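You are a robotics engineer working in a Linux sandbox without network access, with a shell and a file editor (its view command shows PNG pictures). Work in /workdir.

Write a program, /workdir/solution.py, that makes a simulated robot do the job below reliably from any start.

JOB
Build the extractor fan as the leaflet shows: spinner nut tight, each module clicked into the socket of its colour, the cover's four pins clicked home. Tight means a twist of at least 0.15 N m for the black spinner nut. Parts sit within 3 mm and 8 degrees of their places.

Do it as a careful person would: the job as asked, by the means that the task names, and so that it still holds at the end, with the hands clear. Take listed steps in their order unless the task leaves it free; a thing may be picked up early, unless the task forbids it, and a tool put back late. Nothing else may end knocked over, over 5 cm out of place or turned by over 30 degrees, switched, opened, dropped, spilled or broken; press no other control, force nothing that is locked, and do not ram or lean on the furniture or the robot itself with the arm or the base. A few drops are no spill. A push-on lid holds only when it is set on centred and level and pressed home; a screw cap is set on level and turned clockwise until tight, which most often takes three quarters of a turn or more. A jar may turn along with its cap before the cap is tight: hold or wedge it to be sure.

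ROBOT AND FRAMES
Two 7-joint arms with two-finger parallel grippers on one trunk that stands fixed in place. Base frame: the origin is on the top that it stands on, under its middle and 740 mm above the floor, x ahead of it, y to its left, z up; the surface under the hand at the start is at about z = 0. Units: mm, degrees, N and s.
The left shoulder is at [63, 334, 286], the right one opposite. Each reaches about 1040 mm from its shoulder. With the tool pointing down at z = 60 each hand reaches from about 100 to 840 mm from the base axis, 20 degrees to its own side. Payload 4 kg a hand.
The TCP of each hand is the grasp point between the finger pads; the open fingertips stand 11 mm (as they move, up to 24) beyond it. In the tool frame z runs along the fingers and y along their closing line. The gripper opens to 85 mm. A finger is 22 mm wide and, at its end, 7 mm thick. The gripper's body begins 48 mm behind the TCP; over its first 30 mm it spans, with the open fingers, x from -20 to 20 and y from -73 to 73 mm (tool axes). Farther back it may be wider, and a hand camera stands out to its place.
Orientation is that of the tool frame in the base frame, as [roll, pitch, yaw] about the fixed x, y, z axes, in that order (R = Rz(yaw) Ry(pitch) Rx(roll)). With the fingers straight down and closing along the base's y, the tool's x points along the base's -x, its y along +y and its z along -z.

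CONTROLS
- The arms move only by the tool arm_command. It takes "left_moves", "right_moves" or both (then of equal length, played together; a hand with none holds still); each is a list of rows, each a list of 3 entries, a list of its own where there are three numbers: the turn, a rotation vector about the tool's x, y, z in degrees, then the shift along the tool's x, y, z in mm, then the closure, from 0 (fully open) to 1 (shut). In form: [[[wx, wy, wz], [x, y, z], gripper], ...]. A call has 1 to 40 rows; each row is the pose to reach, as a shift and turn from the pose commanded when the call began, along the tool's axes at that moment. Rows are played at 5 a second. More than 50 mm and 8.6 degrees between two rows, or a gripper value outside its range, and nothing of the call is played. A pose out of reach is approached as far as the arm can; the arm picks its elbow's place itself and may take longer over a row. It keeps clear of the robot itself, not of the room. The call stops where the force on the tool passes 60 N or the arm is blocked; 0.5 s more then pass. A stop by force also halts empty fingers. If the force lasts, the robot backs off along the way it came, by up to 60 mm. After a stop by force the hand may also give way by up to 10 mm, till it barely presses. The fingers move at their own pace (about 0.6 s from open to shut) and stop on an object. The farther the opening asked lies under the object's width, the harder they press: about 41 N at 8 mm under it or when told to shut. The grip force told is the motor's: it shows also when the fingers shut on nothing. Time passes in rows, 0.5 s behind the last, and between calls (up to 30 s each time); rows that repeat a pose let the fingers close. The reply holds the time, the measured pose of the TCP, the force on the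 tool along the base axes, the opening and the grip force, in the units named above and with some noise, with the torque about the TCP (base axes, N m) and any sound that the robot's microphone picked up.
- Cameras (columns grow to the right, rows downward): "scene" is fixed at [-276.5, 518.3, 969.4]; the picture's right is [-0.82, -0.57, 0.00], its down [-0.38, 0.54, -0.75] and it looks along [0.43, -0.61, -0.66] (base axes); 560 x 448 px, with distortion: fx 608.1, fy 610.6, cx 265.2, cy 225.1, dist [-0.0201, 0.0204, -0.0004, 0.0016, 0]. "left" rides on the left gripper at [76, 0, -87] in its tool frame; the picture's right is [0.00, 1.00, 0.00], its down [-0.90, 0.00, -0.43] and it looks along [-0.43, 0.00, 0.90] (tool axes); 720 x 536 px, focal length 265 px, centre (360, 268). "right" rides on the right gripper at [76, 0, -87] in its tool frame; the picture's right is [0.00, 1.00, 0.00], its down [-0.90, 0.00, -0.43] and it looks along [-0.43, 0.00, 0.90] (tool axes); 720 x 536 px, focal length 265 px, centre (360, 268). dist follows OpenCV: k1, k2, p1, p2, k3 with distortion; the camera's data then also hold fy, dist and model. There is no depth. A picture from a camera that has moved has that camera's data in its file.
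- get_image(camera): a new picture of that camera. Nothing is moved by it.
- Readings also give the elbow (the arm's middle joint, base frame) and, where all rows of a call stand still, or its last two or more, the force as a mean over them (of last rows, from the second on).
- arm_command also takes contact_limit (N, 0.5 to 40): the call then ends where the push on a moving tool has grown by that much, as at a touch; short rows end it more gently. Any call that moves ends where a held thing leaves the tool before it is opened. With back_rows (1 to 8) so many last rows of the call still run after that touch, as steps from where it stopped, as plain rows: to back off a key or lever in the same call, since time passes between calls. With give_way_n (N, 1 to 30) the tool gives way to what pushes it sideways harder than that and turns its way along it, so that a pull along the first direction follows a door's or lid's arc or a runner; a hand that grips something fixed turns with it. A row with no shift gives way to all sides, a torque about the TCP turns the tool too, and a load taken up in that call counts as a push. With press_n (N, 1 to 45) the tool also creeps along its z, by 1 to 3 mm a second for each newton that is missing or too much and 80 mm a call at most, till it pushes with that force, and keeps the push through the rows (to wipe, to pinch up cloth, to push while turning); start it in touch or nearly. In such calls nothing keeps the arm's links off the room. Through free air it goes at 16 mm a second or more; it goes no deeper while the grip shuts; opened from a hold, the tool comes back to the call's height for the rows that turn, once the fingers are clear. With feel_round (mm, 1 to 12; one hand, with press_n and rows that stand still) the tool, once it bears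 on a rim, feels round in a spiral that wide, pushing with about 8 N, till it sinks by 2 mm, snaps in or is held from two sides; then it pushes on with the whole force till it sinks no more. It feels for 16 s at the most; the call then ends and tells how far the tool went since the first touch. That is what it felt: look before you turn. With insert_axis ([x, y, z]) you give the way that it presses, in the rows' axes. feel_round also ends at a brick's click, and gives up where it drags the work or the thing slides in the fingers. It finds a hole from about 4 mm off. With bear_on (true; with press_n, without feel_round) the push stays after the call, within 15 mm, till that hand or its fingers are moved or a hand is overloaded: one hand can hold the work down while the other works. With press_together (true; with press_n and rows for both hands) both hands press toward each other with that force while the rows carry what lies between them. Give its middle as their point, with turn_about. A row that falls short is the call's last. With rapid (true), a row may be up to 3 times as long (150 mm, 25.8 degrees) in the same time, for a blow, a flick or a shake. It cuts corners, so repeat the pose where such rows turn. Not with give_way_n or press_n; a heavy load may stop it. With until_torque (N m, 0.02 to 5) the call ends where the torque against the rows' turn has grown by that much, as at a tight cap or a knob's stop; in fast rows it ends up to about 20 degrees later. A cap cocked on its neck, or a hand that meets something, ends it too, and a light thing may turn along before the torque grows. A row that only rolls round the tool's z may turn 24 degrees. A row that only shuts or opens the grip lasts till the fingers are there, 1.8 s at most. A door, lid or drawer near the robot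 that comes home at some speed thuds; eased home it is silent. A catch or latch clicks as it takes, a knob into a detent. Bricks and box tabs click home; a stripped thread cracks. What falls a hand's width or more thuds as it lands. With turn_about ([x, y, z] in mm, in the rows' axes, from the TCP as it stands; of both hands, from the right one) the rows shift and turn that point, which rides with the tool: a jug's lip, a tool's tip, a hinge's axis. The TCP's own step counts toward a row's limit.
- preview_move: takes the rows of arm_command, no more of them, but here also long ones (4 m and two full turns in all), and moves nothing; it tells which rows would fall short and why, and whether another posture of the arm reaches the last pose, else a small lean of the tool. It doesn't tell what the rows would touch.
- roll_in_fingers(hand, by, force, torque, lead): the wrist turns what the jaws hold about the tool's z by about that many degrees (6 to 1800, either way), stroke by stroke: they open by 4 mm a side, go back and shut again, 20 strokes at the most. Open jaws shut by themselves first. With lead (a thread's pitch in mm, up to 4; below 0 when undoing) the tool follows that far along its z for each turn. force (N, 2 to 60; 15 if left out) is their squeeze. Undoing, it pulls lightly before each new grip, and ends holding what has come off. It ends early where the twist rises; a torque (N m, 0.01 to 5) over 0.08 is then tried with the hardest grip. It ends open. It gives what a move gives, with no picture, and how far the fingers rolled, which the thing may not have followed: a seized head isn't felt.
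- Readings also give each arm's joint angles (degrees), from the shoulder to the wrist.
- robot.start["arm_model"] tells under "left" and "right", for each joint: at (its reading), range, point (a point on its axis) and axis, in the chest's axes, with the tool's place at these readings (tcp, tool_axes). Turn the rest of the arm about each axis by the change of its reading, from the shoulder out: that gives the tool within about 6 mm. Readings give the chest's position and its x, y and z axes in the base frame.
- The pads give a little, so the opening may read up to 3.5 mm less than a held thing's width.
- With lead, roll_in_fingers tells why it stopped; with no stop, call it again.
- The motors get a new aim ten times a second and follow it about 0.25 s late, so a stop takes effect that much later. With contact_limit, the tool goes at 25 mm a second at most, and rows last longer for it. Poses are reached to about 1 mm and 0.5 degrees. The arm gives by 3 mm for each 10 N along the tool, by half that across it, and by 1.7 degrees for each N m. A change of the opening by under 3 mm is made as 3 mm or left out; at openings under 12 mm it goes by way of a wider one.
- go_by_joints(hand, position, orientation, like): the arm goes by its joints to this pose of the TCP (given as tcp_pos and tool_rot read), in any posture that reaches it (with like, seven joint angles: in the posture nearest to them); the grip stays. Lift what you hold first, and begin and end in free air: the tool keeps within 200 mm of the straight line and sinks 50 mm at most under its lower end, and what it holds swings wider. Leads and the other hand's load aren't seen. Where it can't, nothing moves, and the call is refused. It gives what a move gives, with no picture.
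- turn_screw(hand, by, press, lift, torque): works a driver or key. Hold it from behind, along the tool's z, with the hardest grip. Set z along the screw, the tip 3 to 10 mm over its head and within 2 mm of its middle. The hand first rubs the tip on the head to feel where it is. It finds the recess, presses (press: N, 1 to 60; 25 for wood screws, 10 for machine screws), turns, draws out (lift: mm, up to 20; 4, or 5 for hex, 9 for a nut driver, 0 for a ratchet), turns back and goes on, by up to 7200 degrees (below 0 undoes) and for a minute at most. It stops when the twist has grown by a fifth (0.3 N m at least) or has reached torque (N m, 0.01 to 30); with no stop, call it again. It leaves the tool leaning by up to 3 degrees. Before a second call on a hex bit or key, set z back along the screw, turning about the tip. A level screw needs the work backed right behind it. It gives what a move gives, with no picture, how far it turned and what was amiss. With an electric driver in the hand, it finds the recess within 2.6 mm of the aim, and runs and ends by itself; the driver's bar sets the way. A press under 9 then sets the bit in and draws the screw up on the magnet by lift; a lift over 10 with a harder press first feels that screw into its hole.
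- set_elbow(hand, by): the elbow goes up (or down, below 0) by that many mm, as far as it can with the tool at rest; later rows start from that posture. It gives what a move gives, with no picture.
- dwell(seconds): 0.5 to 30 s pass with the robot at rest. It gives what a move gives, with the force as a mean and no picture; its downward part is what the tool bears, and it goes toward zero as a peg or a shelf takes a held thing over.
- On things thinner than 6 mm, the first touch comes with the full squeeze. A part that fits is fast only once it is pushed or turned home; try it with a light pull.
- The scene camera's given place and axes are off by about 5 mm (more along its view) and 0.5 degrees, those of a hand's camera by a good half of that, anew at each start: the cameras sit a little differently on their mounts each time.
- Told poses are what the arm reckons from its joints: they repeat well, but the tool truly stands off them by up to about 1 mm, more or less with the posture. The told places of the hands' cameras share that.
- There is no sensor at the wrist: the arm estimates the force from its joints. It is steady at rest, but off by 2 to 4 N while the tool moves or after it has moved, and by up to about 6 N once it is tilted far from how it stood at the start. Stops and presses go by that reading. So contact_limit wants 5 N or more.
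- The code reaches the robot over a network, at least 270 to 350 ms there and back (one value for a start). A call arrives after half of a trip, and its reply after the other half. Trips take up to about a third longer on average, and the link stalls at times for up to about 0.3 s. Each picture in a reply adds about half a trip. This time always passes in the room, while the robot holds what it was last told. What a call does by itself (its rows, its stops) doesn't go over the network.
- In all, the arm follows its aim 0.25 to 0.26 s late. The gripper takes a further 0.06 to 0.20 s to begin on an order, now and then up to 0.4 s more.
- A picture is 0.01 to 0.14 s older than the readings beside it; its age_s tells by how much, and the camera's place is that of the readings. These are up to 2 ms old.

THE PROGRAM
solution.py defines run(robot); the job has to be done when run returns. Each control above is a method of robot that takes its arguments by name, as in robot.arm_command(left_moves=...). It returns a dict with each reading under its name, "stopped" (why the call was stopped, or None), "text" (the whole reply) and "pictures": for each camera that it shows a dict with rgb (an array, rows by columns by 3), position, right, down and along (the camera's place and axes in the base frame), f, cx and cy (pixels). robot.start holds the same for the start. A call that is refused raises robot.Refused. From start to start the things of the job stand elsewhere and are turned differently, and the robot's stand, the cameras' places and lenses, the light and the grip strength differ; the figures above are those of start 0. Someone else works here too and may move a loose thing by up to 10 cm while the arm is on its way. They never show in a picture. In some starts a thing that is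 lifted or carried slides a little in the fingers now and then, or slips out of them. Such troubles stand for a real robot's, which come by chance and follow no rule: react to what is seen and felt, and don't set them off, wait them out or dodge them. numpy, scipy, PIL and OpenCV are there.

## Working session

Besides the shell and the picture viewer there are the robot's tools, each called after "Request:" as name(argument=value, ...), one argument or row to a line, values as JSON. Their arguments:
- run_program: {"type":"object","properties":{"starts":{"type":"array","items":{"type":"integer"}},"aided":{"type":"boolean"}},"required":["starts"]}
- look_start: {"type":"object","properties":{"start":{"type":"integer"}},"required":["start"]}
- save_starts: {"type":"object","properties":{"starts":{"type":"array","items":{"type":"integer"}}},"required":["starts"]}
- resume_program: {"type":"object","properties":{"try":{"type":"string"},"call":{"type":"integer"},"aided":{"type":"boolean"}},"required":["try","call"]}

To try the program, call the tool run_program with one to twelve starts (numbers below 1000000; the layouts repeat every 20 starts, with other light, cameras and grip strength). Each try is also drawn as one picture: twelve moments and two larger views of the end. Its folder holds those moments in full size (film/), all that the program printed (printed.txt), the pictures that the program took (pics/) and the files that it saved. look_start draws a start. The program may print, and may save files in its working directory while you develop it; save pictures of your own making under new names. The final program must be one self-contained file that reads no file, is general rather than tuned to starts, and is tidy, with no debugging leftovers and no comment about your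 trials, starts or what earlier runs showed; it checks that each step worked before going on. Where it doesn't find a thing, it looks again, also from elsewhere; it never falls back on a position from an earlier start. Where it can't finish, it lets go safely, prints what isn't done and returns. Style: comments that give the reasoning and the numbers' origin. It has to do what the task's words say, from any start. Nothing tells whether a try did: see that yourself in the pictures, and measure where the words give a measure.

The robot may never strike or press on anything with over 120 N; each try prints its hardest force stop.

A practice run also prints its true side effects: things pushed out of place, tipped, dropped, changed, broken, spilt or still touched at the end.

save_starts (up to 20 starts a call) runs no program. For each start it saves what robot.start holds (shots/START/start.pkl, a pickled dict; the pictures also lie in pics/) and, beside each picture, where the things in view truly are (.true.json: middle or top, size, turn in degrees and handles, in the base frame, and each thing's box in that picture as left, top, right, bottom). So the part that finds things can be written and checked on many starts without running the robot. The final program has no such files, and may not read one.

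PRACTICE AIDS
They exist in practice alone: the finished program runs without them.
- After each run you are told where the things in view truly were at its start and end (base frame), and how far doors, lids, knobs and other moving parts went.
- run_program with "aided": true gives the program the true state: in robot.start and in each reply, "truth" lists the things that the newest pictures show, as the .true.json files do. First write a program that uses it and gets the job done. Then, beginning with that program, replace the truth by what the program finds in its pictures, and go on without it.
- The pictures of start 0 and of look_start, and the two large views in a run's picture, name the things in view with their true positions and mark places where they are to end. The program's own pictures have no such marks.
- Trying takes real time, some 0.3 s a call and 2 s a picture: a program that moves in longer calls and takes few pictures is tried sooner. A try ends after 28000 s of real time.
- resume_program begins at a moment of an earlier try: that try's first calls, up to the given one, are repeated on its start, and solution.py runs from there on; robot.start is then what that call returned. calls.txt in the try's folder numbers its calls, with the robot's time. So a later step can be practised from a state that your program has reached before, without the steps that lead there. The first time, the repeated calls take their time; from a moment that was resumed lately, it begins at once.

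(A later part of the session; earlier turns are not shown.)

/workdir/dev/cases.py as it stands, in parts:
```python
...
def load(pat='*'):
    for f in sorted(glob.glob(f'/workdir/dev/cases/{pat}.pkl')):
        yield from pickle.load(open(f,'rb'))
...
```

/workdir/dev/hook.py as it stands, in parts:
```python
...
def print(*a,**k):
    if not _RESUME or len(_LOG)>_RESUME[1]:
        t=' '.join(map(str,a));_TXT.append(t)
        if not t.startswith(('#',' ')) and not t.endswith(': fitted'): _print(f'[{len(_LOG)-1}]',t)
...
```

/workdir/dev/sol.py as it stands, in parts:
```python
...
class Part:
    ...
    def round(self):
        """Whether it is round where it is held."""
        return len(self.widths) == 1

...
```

```bash
cd /workdir; sed -n 360,704p src/5_job.py
```

```text
    def best_grip(self, part):
        """The hand, tool pose and width by which a part is best taken and brought on."""
        spot = self.free_spot(part) if part.fallen else None
        best = (np.inf, None)
        for (cost, pose, width), hand in product(grips(part), self.hands):
            held = inv(pose) @ part.pose
            cost += hand.strain(pose)
            if cost < best[0]:
                ways = self.ways_in(part, held) if part.goes_in(held) else self.ways_down(part, held, spot)
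                cost += min(map(hand.strain, ways))
            if cost < best[0]:
                cost += max(0, 8 - self.room(pose, width + SPARE, but=part)) ** 2 / 4
            if cost < best[0]:
                best = (cost, (hand, pose, width))
        if best[1] is None:
            raise Setback(f'the {part.name} is out of reach')
        return best[1]

    def awkwardness(self, hand, pose):
        """How ill a tool pose suits a hand with its load."""
        return hand.strain(pose) + max(0, 8 - self.room(pose, hand.width + SPARE, hand.load))

    # ---- taking and leaving

    def take(self, part, view):
        """Grips a part that a view has just shown, and lifts it. Gives the hand that holds it."""
        hand, grip, width = self.best_grip(part)
        self.make_way(self.other(hand), self.housing[:3, 3])
        within = inv(part.pose) @ grip
        hover = (apply(part.pose, part.shape.corners)[:, 2].max() + 15
                 - apply(grip, np.vstack(finger_corners(width)))[:, 2].min())
        hand.closure = 1 - (width + SPARE) / 85
        self.travel(hand, raised(grip, hover))
        views, others = [view, hand.look()], self.things(but=part)
        shape, axes = part.shape, frame(apply(part.pose, part.middle))
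        if shape is PIN and not part.fallen:
            shape, others = PIN_IN_RACK, [thing for thing in others if thing[0] not in (RACK, COVER)]
        match = fit(shape, part.pose, views, (3, 3, 1, 0, 0, 5), others=others, axes=axes)
        if match.support < GOOD - 0.2:      # from so near, glare and the hand's shadow take some edges
            raise Setback(f'the {part.name} is no longer where it was seen')
        part.pose = fit(shape, match.pose, views[1:], (1, 1, 0, 0, 0, 2), (3, 2), others, axes).pose
        grip = part.pose @ within
        hand.move(raised(grip, hover - 8), pace=6)
        # The tips must pass the middle of a round thing that lies on its side, or it squirts out.
        hand.lower(hand.pose[2, 3] - grip[2, 3] + 4 * (part.fallen and part.round), TOUCH, pace=4)
        part.upset = True
        if hand.pose[2, 3] > grip[2, 3] + 3:
            hand.balked.append(grip)
            raise Setback(f'the fingers met something over the {part.name}')
        hand.open_to(0)
        if abs(hand.width - width) > GIVE:
            raise Setback(f'the fingers closed on {hand.width:.0f} mm, not on the {part.name}')
        hand.load, hand.held, hand.heard = part, inv(hand.pose) @ part.pose, ''
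        hand.held[1, 3] = 0     # the jaws have centred it
        hand.rise(22, pace=6)
        return hand

    def let_go(self, hand):
        part = hand.load
        part.pose = hand.pose @ hand.held
        hand.open_to(hand.width + SPARE)
        hand.rise(part.height - part.grip + 22)

    def set_down(self, hand):
        """Sets the held part down: a pin in the hole that it came from, if any, else on a free spot."""
        def next_grip(way):
            return min(cost + one.strain(grip) for (cost, grip, _), one
                       in product(grips(replace(part, pose=way @ hand.held)), self.hands))

        part = hand.load
        ways = self.ways_down(part, hand.held, self.free_spot(part))
        if part.shape is PIN and not part.fallen:
            ways = [spun(part.pose, yaw) @ inv(hand.held) for yaw in range(0, 360, 15)]
        self.travel(hand, raised(min(ways, key=lambda way: self.awkwardness(hand, way) + next_grip(way)), 22))
        hand.lower(27, TOUCH)
        self.let_go(hand)

    # ---- setting a part in

    def check_load(self, hand, view):
        """Measures how the part lies in the fingers now: it may have slid or swung between the pads."""
        def fitted(leeway, reaches):
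            return fit(part.shape, guess, [view], (*leeway, twist), reaches, self.things(but=part), pads)

        part, guess = hand.load, hand.pose @ hand.held
        pads = tool_pose(apply(hand.pose, (0, 0, tip_length(hand.width) - 4)), yaw_of(hand.pose))
        twist = 0 if not part.period else 5 if part.round else 1
        match = fitted((0.5, 0.5, 0.4, 0, 0), (3, 2))
        # One picture can't tell lower from farther ahead, but things slide down, not sideways or up.
        slid = fitted((0.4, 0.4, 2, 0, 0), (9, 6, 4, 2.5, 2))
        if slid.pose[2, 3] < guess[2, 3] - 1.5 and slid.support > match.support - 0.05:
            match = slid
        # A part that stood upright was gripped just as planned, so a swing needs strong evidence.
        swung = fitted((3, 0.5, 3, 0.5, 5), (14, 9, 6, 4, 2.5, 2))
        if swung.support > match.support + (0 if part.fallen else 0.4):
            match = swung
        if match.support > GOOD:    # else, as with the black nut in shade, touch has to tell
            hand.held = inv(hand.pose) @ match.pose

    def set_in(self, hand):
        """Carries the held part to its place and lowers it until it rests there."""
        def goal(height):
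            return raised(self.ways_in(part, hand.held)[way], height)

        def height():
            return (inv(self.place(part)) @ hand.pose @ hand.held)[2, 3]

        part = hand.load
        way = np.argmin([self.awkwardness(hand, raised(pose, part.loose))
                         for pose in self.ways_in(part, hand.held)])
        self.travel(hand, goal(part.entry + 14))
        for aside in [(0, 0), (0, 0), (1, 0), (-1, 0), (0, 1), (0, -1)]:
            for over in (6, 3):
                view = hand.look()
                self.check_load(hand, view)
                if part is not self.cover:      # the cover hides the housing, which was measured just before
                    self.track(view)
                hand.move(frame((*aside, 0)) @ goal(part.entry + over), pace=6)
            hand.lower(height() - part.loose + 5, TOUCH)
            if part.loose + 2 < height() < (part.entry + part.loose) / 2:
                hand.lower(height() - part.loose + 10, 15)      # it is deep in its guide, but sticks
            if height() < part.loose + 2.5:
                return
            hand.rise(part.entry + 10 - height(), pace=6)
        raise Setback(f'the {part.name} does not go in')

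    def press(self, part):
        """Presses a part home with shut fingertips, harder each time, until it has clicked."""
        def goal(yaw, lean):
            # Pressed a little toward the middle, the housing can't tip off its blocks.
            top = apply(self.housing, (*np.multiply(part.home[:2], 0.98), part.home[2] + part.height))
            return tool_pose(top, yaw, lean) @ frame((0, 0, -tip_length(0)))

        def cost(hand, yaw, lean):
            return hand.strain(goal(yaw, lean)) + lean + norm(hand.pose[:2, 3] - self.housing[:2, 3]) / 400

        ways = product(self.hands, yaw_of(self.housing) + np.arange(0, 360, 90), (0, 5))
        hand, *posture = min(ways, key=lambda way: cost(*way))
        hand.closure, hand.heard = 1.0, ''
        self.travel(hand, raised(goal(*posture), part.loose + 15))
        self.track(hand.look())
        hand.move(raised(goal(*posture), part.loose + 4), pace=6)
        # One that has clicked in the fingers only needs seating.
        for force in (14,) if part.clicked else (22, 31, 40):
            # The arm gives by up to 0.6 mm for each newton.
            hand.lower(hand.pose[2, 3] - goal(*posture)[2, 3] + 0.7 * force, force)
            if part.clicked or 'snap' in hand.heard:
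                break
        else:
            hand.play([hand.aim] * 10, press_n=45)
            hand.play([raised(hand.aim, 30)] * 2)   # so much of the way back only takes the push off
        part.clicked |= 'snap' in hand.heard
        part.pose = self.place(part)
        hand.rise(25)
        return hand

    # ---- the nut

    def run_down(self, hand):
        """Screws the held nut nearly home; a tight one would take the loose housing along."""
        self.nut.pose = raised(self.place(self.nut), 1.3)
        hand.roll((self.nut.loose - 0.9) / THREAD_PITCH * 360)
        hand.open_to(44)
        hand.rise(45)

    def true_up(self, hand):
        """Turns the impeller back into line, if the work on the nut has turned it."""
        impeller = self.impeller
        turned = wrap(yaw_of(impeller.pose) - yaw_of(self.housing), impeller.period)
        if abs(turned) > 3:
            hub = apply(self.place(impeller), (0, 0, impeller.grip + tip_length(32)))
            hand.closure = 1 - 48 / 85
            self.travel(hand, raised(tool_pose(hub, hand.bearing(hub) + 180), 40))
            hand.lower(40, TOUCH, pace=4)
            hand.open_to(0)
            hand.move(spun(hand.aim, turned))       # the tool's z points down
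            hand.open_to(48)
            hand.rise(45)

    def side_of(self, pose):
        """The bearing from the shaft to the body of a gripper at a pose."""
        return bearing(apply(pose, (0, 0, -100)) - self.housing[:3, 3])

    def post_grip(self, hand):
        """How a hand best holds the housing, in its frame: by a post, leaning away from the shaft."""
        def grip(post, askew):
            # At two thirds of the post's height, the lower corners of the fingers clear the plate.
            return tool_pose((*post, 24), bearing(post) + 180 + askew, 38) @ frame((0, 0, -12))

        def cost(post, askew):
            # Straight from outside and on its own side, it leaves the other hand the most room.
            pose = self.housing @ grip(post, askew)
            return hand.strain(pose) + (abs(askew) + abs(wrap(self.side_of(pose) - 90 * hand.outward))) / 10

        return grip(*min(product(POSTS, range(-45, 46, 5)), key=lambda way: cost(*way)))

    def hold_housing(self, hand, grip):
        hand.closure = 1 - 36 / 85
        self.travel(hand, self.housing @ grip @ frame((0, 0, -60)), alone=False)
        self.track(hand.look())
        hand.move(self.housing @ grip @ frame((0, 0, -20)), pace=10)
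        hand.move(self.housing @ grip, pace=6)
        hand.open_to(0)
        if abs(hand.width - 2 * POST_RADIUS) > GIVE:
            raise Setback('the post was not caught')

    def tighten(self):
        """Turns the nut tight, stroke by stroke, while the other hand holds the housing."""
        def grip(side):
            # The strokes run from this yaw 70 degrees on, with the camera away from the holder's side.
            top = apply(self.place(nut), (0, 0, nut.grip + max(height, 1) + tip_length(26)))
            return tool_pose(top, side - 35)

        nut, height = self.nut, 0
        hand = min(self.hands, key=lambda hand: hand.strain(grip(-90 * hand.outward)))
        holder = self.other(hand)
        self.impeller.pose = self.housing @ self.impeller.seat
        self.inspect(hand, nut, self.impeller)
        height = self.misfit(nut)[1]
        self.true_up(hand)
        hold = self.post_grip(holder)
        side = self.side_of(self.housing @ hold)
        hand.closure = 1 - 44 / 85
        self.travel(hand, raised(grip(side), 70))
        self.hold_housing(holder, hold)
        self.track(hand.look())
        hand.move(raised(grip(side), 20), pace=10)
        tight = 0
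        for _ in range(int((height + 3) / THREAD_PITCH * 360 / 70)):
            hand.move(grip(side), pace=6)
            # 0.4 N m leaves a margin over the 0.15 asked for; a second stop shows that it holds.
            tight = tight + 1 if hand.roll(70, torque=0.4) else 0
            height -= THREAD_PITCH * 70 / 360
            if tight == 2:
                break
        nut.pose = self.place(nut)
        hand.open_to(44)
        hand.rise(45)
        self.withdraw(holder)
        self.make_way(holder, self.housing[:3, 3])
        if not tight:
            raise Setback('the nut did not come tight')
        return hand

    # ---- the whole

    def bring(self, part, afresh):
        """Brings a part to its place. One that is there is left, unless afresh and it is still loose."""
        if part is self.cover and not part.upset:
            self.track(self.look_at(self.housing[:3, 3], 200, self.hands[1]))
        view = self.sight(part)
        aside, height, turn = self.misfit(part)
        fast = part.loose and height < part.loose - 1.5     # pulling it would lift the whole fan
        if aside < 3 and height < part.loose + 2.5 and turn < 8 and (fast or not afresh):
            return self.hands[0]
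        hand = self.take(part, view)
        if not part.goes_in(hand.held):
            raise Setback(f'the {part.name} has to be turned over first')
        self.set_in(hand)
        if part is self.nut:
            self.run_down(hand)
            return hand
        if part.loose and not part.fallen:
            hand.lower(part.loose + 8, 15)      # well within what the fingers hold by friction
        part.clicked = part.loose > 0 and 'snap' in hand.heard
        self.let_go(hand)
        return hand

    def fit_part(self, part, afresh):
        """Brings a part, fastens it and makes sure of it: by its click, or else by sight."""
        hand = None if part.clicked else self.bring(part, afresh)
        if part is self.nut:
            hand = self.tighten()
        elif part.loose:
            hand = self.press(part)
        if not part.clicked:
            self.inspect(hand, part)
            aside, height, turn = self.misfit(part)
            off = np.hypot(aside, height)
            if off > 2.3 or turn > 6:       # a margin on the 3 mm and 8 degrees asked for
                raise Setback(f'the {part.name} sits {off:.1f} mm and {turn:.0f} degrees off')
        part.seat = inv(self.housing) @ part.pose
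        if part is self.cover:      # from here on its holes stand for the posts
            part.seat = spun(frame(part.home), yaw_of(part.seat) - wrap(yaw_of(part.seat), 180))
            self.housing = part.pose @ inv(part.seat)

    def withdraw(self, hand):
        """Lets an empty hand out of whatever it has come against."""
        if hand.closure == 1 and hand.width > 3:
            hand.open_to(hand.width + 20)
        if hand.pose[2, 3] < self.level + PLATE_HEIGHT + BUILT_HEIGHT + 30:
            with suppress(Setback):     # where the arm can't go that far back, it can still go up
                hand.move(hand.pose @ frame((0, 0, -60)), pace=10)

    def recover(self):
        """Frees both hands after a setback and makes sure of the housing."""
        for hand in self.hands:
            if not hand.load:
                self.withdraw(hand)
        for hand in sorted(self.hands, key=lambda hand: hand.load is not None):
            if hand.load:
                self.set_down(hand)
            self.untwist(hand)
        cover = self.cover
        if cover.seat is None and cover.pose is not None and norm((cover.pose - self.housing)[:2, 3]) < 120:
            return      # it hides the housing
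        try:
            self.track(self.look_at(self.housing[:3, 3], 230), leeway=12)
        except Setback:
            self.find_housing()

    def persist(self, name, step):
        """Tries a step, which is told the attempt's number, until it works. Tells whether it did."""
        for attempt in range(ATTEMPTS):
            try:
                if attempt and self.board is not None:
                    self.recover()
                step(attempt)
                return True
            except Setback as setback:
                print(f'{name}: {setback}')
        return False

    def clear_hands(self):
        for hand in self.hands:
            if hand.load:
                self.set_down(hand)
            self.withdraw(hand)
        for hand in self.hands:
            self.make_way(hand, self.housing[:3, 3])

    def build(self):
        if self.persist('survey', lambda attempt: self.survey()):
            for part in self.parts:
                if not self.persist(part.name, lambda attempt: self.fit_part(part, attempt % 2 == 0)):
                    break
                print(f'{part.name}: fitted')
            self.persist('clearing the hands', lambda attempt: self.clear_hands())
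        left = [part.name for part in self.parts if part.seat is None]
        print(f'Not fitted: {", ".join(left)}.' if left else 'The fan is built.')


def run(robot):
    Job(robot).build()
```

```bash
cd /workdir; ls runs | tail -30; cut -c1-220 runs/033_start201/printed.txt; sed -n 120,200p runs/033_start201/calls.txt | cut -c1-200
```

```text
031_start67
031_start68
031_start69
031_start70
031_start71
031_start72
031_start73
031_start74
031_start75
032_start68
033_start200
033_start201
033_start202
033_start203
033_start204
033_start205
033_start206
033_start207
033_start208
033_start209
033_start210
033_start211
034_start201
034_start202
034_start208
034_start209
034_start210
035_start201
036_start201
037_start208
motor: fitted
impeller: fitted
nut: the nut slipped out of the fingers
nut: the nut has to be turned over first
nut: the nut has to be turned over first
nut: the left hand did not arrive: it fell short
nut: the left hand did not arrive: it fell short
nut: the left hand did not arrive: it fell short
nut: the left hand did not arrive: it fell short
nut: the left hand did not arrive: it fell short
nut: the left hand did not arrive: it fell short
nut: the left hand did not arrive: it fell short
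nut: the left hand did not arrive: it fell short
nut: the left hand did not arrive: it fell short
clearing the hands: the left hand did not arrive: it fell short
clearing the hands: the left hand did not arrive: it fell short
clearing the hands: the left hand did not arrive: it fell short
clearing the hands: the left hand did not arrive: it fell short
clearing the hands: the left hand did not arrive: it fell short
clearing the hands: the left hand did not arrive: it fell short
clearing the hands: the left hand did not arrive: it fell short
clearing the hands: the left hand did not arrive: it fell short
clearing the hands: the left hand did not arrive: it fell short
clearing the hands: the left hand did not arrive: it fell short
clearing the hands: the left hand did not arrive: it fell short
clearing the hands: the left hand did not arrive: it fell short
Not fitted: nut, red module, green module, orange module, blue module, cover, pin 1, pin 2, pin 3, pin 4.
120 268.9 s arm_command
121 270.1 s arm_command
122 271.8 s arm_command
123 273.7 s set_elbow
124 277.7 s arm_command
125 278.1 s get_image
126 279.5 s arm_command
127 282.7 s set_elbow
128 286.8 s arm_command
129 288.5 s arm_command
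130 290.3 s set_elbow
131 293.6 s arm_command
132 293.9 s get_image
133 295.4 s arm_command
134 297.9 s set_elbow
135 301.1 s arm_command
136 302.8 s arm_command
137 304.7 s set_elbow
138 309.5 s arm_command
139 311.2 s arm_command
140 311.5 s get_image
141 313.0 s arm_command
142 314.8 s set_elbow
143 319.9 s arm_command
144 322.5 s arm_command
145 323.8 s arm_command
146 324.9 s set_elbow
147 327.5 s arm_command
148 327.9 s get_image
149 329.3 s arm_command
150 330.5 s set_elbow
151 335.4 s arm_command
152 340.4 s arm_command
153 342.4 s arm_command
154 344.1 s arm_command
155 346.6 s set_elbow
156 349.7 s arm_command
157 350.0 s get_image
158 351.7 s arm_command
159 354.3 s set_elbow
160 359.9 s arm_command
161 370.4 s arm_command
162 372.4 s set_elbow
163 375.4 s arm_command
164 375.8 s get_image
165 377.2 s arm_command
166 379.8 s set_elbow
167 385.3 s arm_command
168 387.0 s arm_command
169 389.3 s set_elbow
170 394.3 s arm_command
171 395.5 s arm_command
172 395.9 s get_image
173 397.6 s arm_command
174 400.2 s arm_command
175 401.9 s arm_command
176 403.7 s arm_command
177 406.1 s arm_command
178 407.4 s set_elbow
179 409.2 s arm_command
180 411.0 s arm_command
181 412.1 s set_elbow
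182 413.4 s arm_command
183 415.2 s arm_command
184 416.4 s set_elbow
185 417.6 s arm_command
186 419.5 s arm_command
187 420.7 s set_elbow
188 421.9 s arm_command
189 423.9 s arm_command
190 425.0 s set_elbow
191 426.3 s arm_command
192 428.3 s arm_command
193 429.4 s set_elbow
194 430.6 s arm_command
195 432.7 s arm_command
196 433.8 s set_elbow
197 435.1 s arm_command
198 437.1 s arm_command
199 438.3 s set_elbow
200 439.5 s arm_command
```

```bash
cd /workdir; python - <<'E'
import pickle,numpy as np
S=pickle.load(open('/workdir/runs/031_start68/x_log.pkl','rb'))[0][2]
for s in ('left','right'):
    m=S['arm_model'][s]
    print(s,{k:(v if k in('range','at') else '...') for k,v in m.items()})
    print(np.round(m['point'],1).tolist()); print(np.round(m['axis'],2).tolist())
print(S['chest position'],S['chest axes'])
E
cat dev/hook.py; cat dev/exp_drop.py
```

```text
left {'at': [47.29, 34.9, 7.83, 47.14, -4.56, 98.16, 138.47], 'range': [[-175.0, 175.0], [-126.0, 126.0], [-175.0, 175.0], [2.0, 145.0], [-175.0, 175.0], [-117.0, 117.0], [-175.0, 175.0]], 'point': '...', 'axis': '...', 'slides': '...', 'tcp': '...', 'tool_axes': '...'}
[[60.0, 330.0, -128.3], [63.9, 333.6, 0.0], [150.3, 249.5, 172.6], [227.8, 156.3, 344.6], [378.1, 14.8, 373.8], [456.6, -54.8, 388.9], [456.4, -55.1, 221.4]]
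[[0.0, 0.0, -1.0], [0.73, 0.68, 0.0], [0.39, -0.42, 0.82], [0.65, 0.75, 0.08], [0.74, -0.66, 0.14], [0.66, 0.75, -0.0], [0.0, -0.0, -1.0]]
right {'at': [-10.11, 15.95, 30.84, 81.02, -8.1, 85.23, -139.41], 'range': [[-175.0, 175.0], [-126.0, 126.0], [-175.0, 175.0], [2.0, 145.0], [-175.0, 175.0], [-117.0, 117.0], [-175.0, 175.0]], 'point': '...', 'axis': '...', 'slides': '...', 'tcp': '...', 'tool_axes': '...'}
[[60.0, -330.0, -128.3], [59.1, -335.3, 0.0], [114.8, -351.7, 202.3], [175.8, -357.0, 403.7], [337.5, -487.5, 385.5], [417.7, -556.1, 376.7], [417.8, -556.0, 209.3]]
[[0.0, 0.0, 1.0], [0.18, 0.98, 0.0], [-0.27, 0.05, -0.96], [0.64, 0.76, -0.14], [-0.76, 0.65, 0.08], [0.65, 0.76, -0.0], [0.0, 0.0, 1.0]]
[-0.2, -0.0, 285.9] [[1.0, -0.0002, 0.0], [0.0002, 1.0, 0.0], [0.0, 0.0, 1.0]]


# ======== development only
import re as _re, pickle as _pk, time as _t, traceback as _tb, inspect as _in
_LOG=[];_CUR=[];_run=run;_fit=fit
def _load(d):
    import glob,os
    d='/workdir/runs/'+d;L=_pk.load(open(d+'/x_log.pkl','rb'))
    fs=iter([f for f in sorted(glob.glob(d+'/pics/*.png'),key=lambda f:int(os.path.basename(f).split('_')[0])) if not os.path.basename(f).startswith('000')])
    for m,kw,rep in L[1:]:
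        for c,p in rep['pictures'].items():
            if 'file' not in p: p['file']=next(fs)
    return L
_print=print;_TXT=[]
def print(*a,**k):
    if not _RESUME or len(_LOG)>_RESUME[1]:
        t=' '.join(map(str,a));_TXT.append(t)
        if not t.startswith(('#',' ')) and not t.endswith(': fitted'): _print(f'[{len(_LOG)-1}]',t)
class _Rec:
    def __init__(s,r):
        s.r=r;s.start=r.start;s.Refused=r.Refused;s.n=0;s.old=[]
        if _RESUME:
            s.old=_load(_RESUME[0])[:_RESUME[1]+1];s.start=s.old[0][2]
        _LOG.append(('start',{},s.start))
    def __getattr__(s,k):
        def f(**kw):
            if s.n+1<len(s.old):
                s.n+=1;m,_,rep=s.old[s.n];assert m==k,('diverged',s.n,m,k)
                for p in rep['pictures'].values(): p['rgb']=cv2.imread(p['file'])[...,::-1].copy()
                _LOG.append((k,kw,rep));return rep
            rep=_inject(s.r,k,kw);_LOG.append((k,kw,rep));s.n+=1
            if k!='get_image':
                a=kw.get('hand') or ('left' if 'left_moves' in kw else 'right')
                who=[x.function for x in _in.stack(0)[1:7] if x.function not in('play','call')]
                extra=' '.join(l for l in rep['text'].split('\n') if not l.startswith(('left_','right_','chest','time_s','left joints','right joints')))
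                extra=_re.sub(r'(left|right) joints allow a turn.*?\]','',extra).strip()
                extra=_re.sub(r'stops so far.*? N','',extra).replace('the force on the tool changed by as much as was asked','touch').replace("; the commanded pose now lies on the row's line, as far along as the tool got",'')
                print(f"#{s.n} {rep['time_s']} {a[0]} {'<'.join(who[:3])} {rep[a+'_tcp_pos']} y{wrap(rep[a+'_tool_rot'][2]+180):.0f} w{rep[a+'_grip_width']} F{rep[a+'_wrist_force']} q{[round(x) for x in rep[a+'_joint angles']]} {kw.get('contact_limit','')} {extra[:200]}")
            else:
                for t in rep.get('truth') or []:
                    if _CUR and _CUR[-1] in t['name'].split() and t.get('centre') and (_CUR[-1]!='pin' or t['centre'][2] not in(25,90)): print('      true',t['name'][:12],t['centre'],'yaw',t.get('yaw'),'tilt',t.get('tilt'))
            return rep
        return f
_DROP={};_JOB=[];_ji=Job.__init__
def _init(self,r): _JOB.append(self);_ji(self,r)
Job.__init__=_init
def _inject(r,k,kw):
    """recovery practice: open the fingers after so many carried rows"""
    if k=='arm_command' and len(kw)==1:
        (key,rows),=kw.items();h=_JOB[0].hands[key[0]=='r']
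        if h.load and h.load.name in _DROP and rows[0][2]>0.99:
            left=_DROP[h.load.name];_DROP[h.load.name]-=len(rows)
            if left<len(rows):
                del _DROP[h.load.name];o=max(0,1-(h.width+10)/85)
                rep=r.arm_command(**{key:rows[:left]+[[a,b,o] for a,b,_ in (rows+rows[-1:]*4)[left:left+3]]})
                rep=r.arm_command(**{key:[[[0,0,0],[0,0,0],1.0]]*5})
                print('drop',h.load.name,'at',np.round(rep[h.side+'_tcp_pos']))
                return {**rep,'stopped':'the held thing left the tool'}
    return getattr(r,k)(**kw)
def _name(sh):
    return next((k for k,v in globals().items() if v is sh),sh.stuff[0])
def fit(shape,pose,views,*a,**k):
    m=_fit(shape,pose,views,*a,**k);who=_in.stack(0)[1].function
    if who not in('recognise','make_out'):
        print(f"   fit {who} {_name(shape)} n{len(_LOG)-1} sup {m.support:.2f} shown {m.shown:.2f} at {m.pose[:3,3].round(1)} yaw {yaw_of(m.pose):.1f} tilt {tilt_of(m.pose):.1f} moved {(m.pose[:3,3]-pose[:3,3]).round(1)}",
              *([m.mount[:3,3].round(1),turn_of(m.mount).round(2)] if k.get('mount') else []))
    return m
_rec=Job.recognise
def _recognise(self,view,part,*a,**k):
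    r=_rec(self,view,part,*a,**k)
    if r is not None: print(f"   recognised {part.name} n{len(_LOG)-1} at {r[:3,3].round(1)} yaw {yaw_of(r):.1f} tilt {tilt_of(r):.0f}")
    return r
Job.recognise=_recognise
_mo=Job.make_out
def _make_out(self,views,part,region):
    s,r=_mo(self,views,part,region)
    print(f"   made out {part.name} n{len(_LOG)-1} score {s:.2f}",*([] if r is None else [apply(r,(0,0,part.height/2)).round(1),f"tilt {tilt_of(r):.0f} axis {bearing(r[:3,2]):.0f}"]))
    return s,r
Job.make_out=_make_out
_fp=Job.fit_part
def _fit_part(self,part,*a):
    _CUR.append(part.name.split()[0]);return _fp(self,part,*a)
Job.fit_part=_fit_part
def run(robot):
    t=_t.time();r=_Rec(robot)
    try: _run(r)
    except Exception: print(_tb.format_exc()[-900:])
    finally:
        _pk.dump([(k,kw,{**rep,'pictures':{c:{a:b for a,b in p.items() if a!='rgb'} for c,p in rep['pictures'].items()}}) for k,kw,rep in _LOG],open('x_log.pkl','wb'))
        print('real',round(_t.time()-t),'cpu',round(_t.process_time()),'fitted',sum(x.endswith(': fitted') for x in _TXT));open('log.txt','w').write('\n'.join(_TXT)+'\n')
import random,os
def _build(self):
    for k in range(99):
        try: os.mkdir(f'/tmp/plans/{k}');break
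        except FileExistsError: pass
    if _RESUME: k=int(open(f'/workdir/runs/{_RESUME[0]}/plan.txt').read())
    open('plan.txt','w').write(str(k));random.seed(k+_SEED);plan=_PLANS[k%len(_PLANS)];print('plan',plan)
    self.persist('survey',lambda attempt:self.survey())
    P={p.name.split()[0] if p.shape is not PIN else p.name[-1]:p for p in self.parts}
    first,drops={'A':(['motor','impeller'],['red','green','orange','blue']),'B':(['cover'],list('1234')),'C':([],['motor','impeller','nut','cover'])}[plan]
    for n in first+drops:
        part=P[n]
        if n in drops: _DROP[part.name]=random.choice([random.randint(2,7),random.randint(4,20)])
        ok=self.persist(part.name,lambda attempt:self.fit_part(part,attempt%2==0))
        print(f'{part.name}: fitted' if ok else f'{part.name}: FAILED')
        _DROP.clear()
        if not ok:
            if n in('motor','impeller','cover'): break
            try: self.recover()
            except Setback: pass
Job.build=_build
ATTEMPTS=8
```

```bash
cd /workdir; grep -c go_by runs/033_start*/calls.txt; grep go_by runs/033_start201/calls.txt; sed -n 85,121p runs/033_start201/calls.txt | cut -c1-60 | paste - - - ; cat runs/035_start201/printed.txt | cut -c1-250 | head -30;  cat runs/036_start201/printed.txt | cut -c1-250 | head -30; ls runs/033_start201 runs/033_start201/pics | head -80 | paste - - - - - -
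```

```text
runs/033_start200/calls.txt:0
runs/033_start201/calls.txt:0
runs/033_start202/calls.txt:0
runs/033_start203/calls.txt:0
runs/033_start204/calls.txt:0
runs/033_start205/calls.txt:0
runs/033_start206/calls.txt:0
runs/033_start207/calls.txt:0
runs/033_start208/calls.txt:0
runs/033_start209/calls.txt:0
runs/033_start210/calls.txt:0
runs/033_start211/calls.txt:0
85 170.9 s get_image	86 175.1 s arm_command	87 176.4 s arm_command
88 177.9 s set_elbow	89 181.9 s arm_command	90 182.3 s get_image
91 186.3 s arm_command	92 186.7 s get_image	93 191.8 s arm_command
94 193.9 s arm_command	95 194.2 s get_image	96 198.3 s arm_command
97 198.6 s get_image	98 216.3 s arm_command	99 217.8 s arm_command
100 219.0 s arm_command	101 220.2 s set_elbow	102 223.7 s arm_command
103 224.0 s get_image	104 226.4 s arm_command	105 230.1 s arm_command
106 230.4 s get_image	107 232.1 s arm_command	108 234.1 s arm_command
109 235.8 s arm_command	110 237.7 s arm_command	111 239.7 s arm_command
112 243.6 s set_elbow	113 248.6 s arm_command	114 253.2 s arm_command
115 256.9 s arm_command	116 258.5 s arm_command	117 260.4 s arm_command
118 262.2 s arm_command	119 263.9 s set_elbow	120 268.9 s arm_command
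121 270.1 s arm_command		
time_s: 407.1
left_tcp_pos: [348.7, 40.3, 157.1]
left_tool_rot: [166.6, -20.7, -94.2]
left_wrist_force: [-1.6, -1.7, -0.2]
left_moment: [0.36, -0.21, -0.04]
left_grip_width: 25.6
left_finger_force: 38.3
left_joint angles: [175.2, -32.6, 138.2, 109.1, 175.5, -48.0, -113.0]
left_elbow: [284.1, 332.1, 643.1]
left hand out of reach, approached as far as the arm can: row 4 (row 4: joint 1, 5 at its end (1 is at the shoulder); short by 3.0 mm and 3.0 degrees)
right_tcp_pos: [389.6, -621.0, 279.4]
right_tool_rot: [-180.0, 0.1, -41.3]
right_wrist_force: [-0.6, 1.2, 0.2]
right_moment: [-0.05, -0.06, 0.25]
right_grip_width: 85.2
right_finger_force: 0.1
right_joint angles: [-37.3, 19.4, 6.1, 88.0, -2.1, 72.9, 2.3]
right_elbow: [167.9, -419.1, 683.1]
left joints allow a turn about the tool's z of: [280.0, -60.0]
chest position: [-0.1, -0.2, 285.8]
chest axes: [[1.0, 0.0, 0.0], [0.0, 1.0, 0.0], [0.0, 0.0, 1.0]]
[175.2, -32.6, 138.2, 109.1, 175.5, -48.0, -113.0] [348.7, 40.3, 157.1] [166.6, -20.7, -94.2]
every row is in reach
up 410.1 [348.9, 40.6, 336.9] [166.5, -20.7, -94.1] [170, -19, 133, 90, 169, -78, -117] 25.6 None []
every row is in reach
refused [348.9, 40.6, 336.9] [166.5, -20.7, -94.1] [45, 20, 0, 90, 0, 70, 0] it found no way there; nothing moved
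refused [390, 334, 380] [180, 0, 0] [0, 20, 0, 90, 0, 70, 0] it found no way there; nothing moved
refused [390, 100, 380] [180, 0, -35] [35, 20, 0, 90, 0, 70, 0] it found no way there; nothing moved
gbj 416.8 [389.5, 334.3, 380.1] [179.9, 0.0, 0.2] [73, 23, 106, 93, 158, -94, -148] 25.6 None []
runs/033_start201:	calls.txt	film	film.png	pics	printed.txt
solution.py		runs/033_start201/pics:	000_left.json	000_left.png	000_right.json
000_right.png	000_scene.json	000_scene.png	009_right.json	009_right.png	013_left.json
013_left.png	016_left.json	016_left.png	018_left.json	018_left.png	024_left.json
024_left.png	032_right.json	032_right.png	036_right.json	036_right.png	038_right.json
038_right.png	041_right.json	041_right.png	044_left.json	044_left.png	050_left.json
050_left.png	059_left.json	059_left.png	062_left.json	062_left.png	068_left.json
068_left.png	071_left.json	071_left.png	073_left.json	073_left.png	076_left.json
076_left.png	084_left.json	084_left.png	087_left.json	087_left.png	093_left.json
093_left.png	095_left.json	095_left.png	098_left.json	098_left.png	100_left.json
100_left.png	108_left.json	108_left.png	114_right.json	114_right.png	117_right.json
117_right.png	120_right.json	120_right.png	123_right.json	123_right.png	130_left.json
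130_left.png	134_left.json	134_left.png	157_left.json	157_left.png	166_left.json
166_left.png	176_left.json				
```

```bash
cd /workdir; python - <<'E'
import json,glob
seen={}
for f in sorted(glob.glob('shots/*/pics/000_scene.true.json')):
    T=json.load(open(f))
    T=T if isinstance(T,list) else T.get('things',T)
    for t in T:
        n=t['name']
        if not any(k in n for k in ('pin','module','fan','impeller','motor')):
            seen.setdefault(n,[]).append((t.get('centre') or t.get('top'),t.get('size')))
for n,v in seen.items(): print(n,len(v),v[:6])
E
grep -n "BUILT_HEIGHT\|PLATE_HEIGHT" src/2_kit.py | head; cat dev/ed.py; ls dev | paste -s | cut -c1-1200
```

```text
yellow t-shirt 55 [([445.0, -669.0, 39.0], None), ([450.0, -667.0, 39.0], None), ([444.0, -668.0, 39.0], None), ([445.0, -669.0, 39.0], None), ([450.0, -668.0, 39.0], None), ([492.0, -659.0, 39.0], None)]
shallow washing basket 47 [([455.0, -678.0, 43.0], [230.0, 292.0, 85.0]), ([460.0, -676.0, 43.0], [230.0, 292.0, 85.0]), ([454.0, -677.0, 43.0], [230.0, 292.0, 85.0]), ([460.0, -677.0, 43.0], [230.0, 292.0, 85.0]), ([502.0, -667.0, 43.0], [230.0, 292.0, 85.0]), ([424.0, -665.0, 43.0], [230.0, 292.0, 85.0])]
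folded green t-shirt 30 [([456.0, 265.0, 40.0], [215.0, 244.0, 21.0]), ([456.0, 265.0, 40.0], [215.0, 244.0, 21.0]), ([456.0, 265.0, 40.0], [215.0, 244.0, 21.0]), ([456.0, 265.0, 40.0], [215.0, 244.0, 21.0]), ([456.0, 265.0, 40.0], [215.0, 244.0, 21.0]), ([456.0, 265.0, 40.0], [215.0, 244.0, 21.0])]
folded blue t-shirt 6 [([454.0, 257.0, 19.0], [215.0, 244.0, 21.0]), ([454.0, 257.0, 19.0], [215.0, 244.0, 21.0]), ([454.0, 257.0, 19.0], [215.0, 244.0, 21.0]), ([454.0, 257.0, 19.0], [215.0, 244.0, 21.0]), ([454.0, 257.0, 19.0], [215.0, 244.0, 21.0]), ([454.0, 257.0, 19.0], [215.0, 244.0, 21.0])]
brown work board 8 [([315.0, -210.0, 25.0], [640.0, 280.0, 49.0]), ([315.0, -210.0, 25.0], [640.0, 280.0, 49.0]), ([315.0, -210.0, 25.0], [640.0, 280.0, 49.0]), ([315.0, -210.0, 25.0], [640.0, 280.0, 49.0]), ([315.0, -210.0, 25.0], [640.0, 280.0, 49.0]), ([315.0, -210.0, 25.0], [640.0, 280.0, 49.0])]
linen board 2 [([455.0, 258.0, 5.0], [250.0, 290.0, 9.0]), ([455.0, 258.0, 5.0], [250.0, 290.0, 9.0])]
7:PLATE_HEIGHT = 44       # of the plate's top over the work board, on its two blocks
11:BUILT_HEIGHT = 61       # nothing stands higher over the plate than a pin that is not yet pressed
21:    pieces += [('plain', box(124, 26, -PLATE_HEIGHT, -3) + (0, y, 0)) for y in (-67, 67)]
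"""tiny editing helpers"""
class Ed:
    def __init__(s,name): s.p='/workdir/src/'+name;s.s=open(s.p).read()
    def __enter__(s): return s
    def __exit__(s,t,*a):
        if t is None: open(s.p,'w').write(s.s)
    def rep(s,old,new):
        assert s.s.count(old)==1,(s.s.count(old),old);s.s=s.s.replace(old,new)
    def between(s,a,b,new):
        assert s.s.count(a)==1,(s.s.count(a),a)
        i=s.s.index(a);j=s.s.index(b,i) if b else len(s.s);s.s=s.s[:i]+new+s.s[j:]
a0.txt	a1.txt	base.py	build.sh	cases	cases.py	common.py	diag.py	dump_cases.py	dump_loads.py	e30.py	e31.py	e32.py	e33.py	e34.py	ed.py	eng.py	exp_drop.py	fallen.py	final_033.py	hook.py	kin.py	loads29.pkl	meas_c.py	meas_h.py	meas_i.py	meas_p.py	mountL0.pkl	mountR0.pkl	off.py	p.sh	pr.sh	sh.py	short.py	slide.py	sol.py	sol028.py	sol030.py	sol031.py	src_022	src_028	src_029	src_031pre	src_033	t1.py	t10.py	t11.py	t12.py	t13.py	t14.py	t15.py	t16.py	t17.py	t18.py	t19.py	t2.py	t20.py	t21.py	t22.py	t23.py	t24.py	t25.py	t26.py	t27.py	t28.py	t29.py	t3.py	t31.py	t32.py	t33.py	t34.py	t35.py	t36.py	t4.py	t5.py	t6.py	t7.py	t8.py	t9.py	who.py
```

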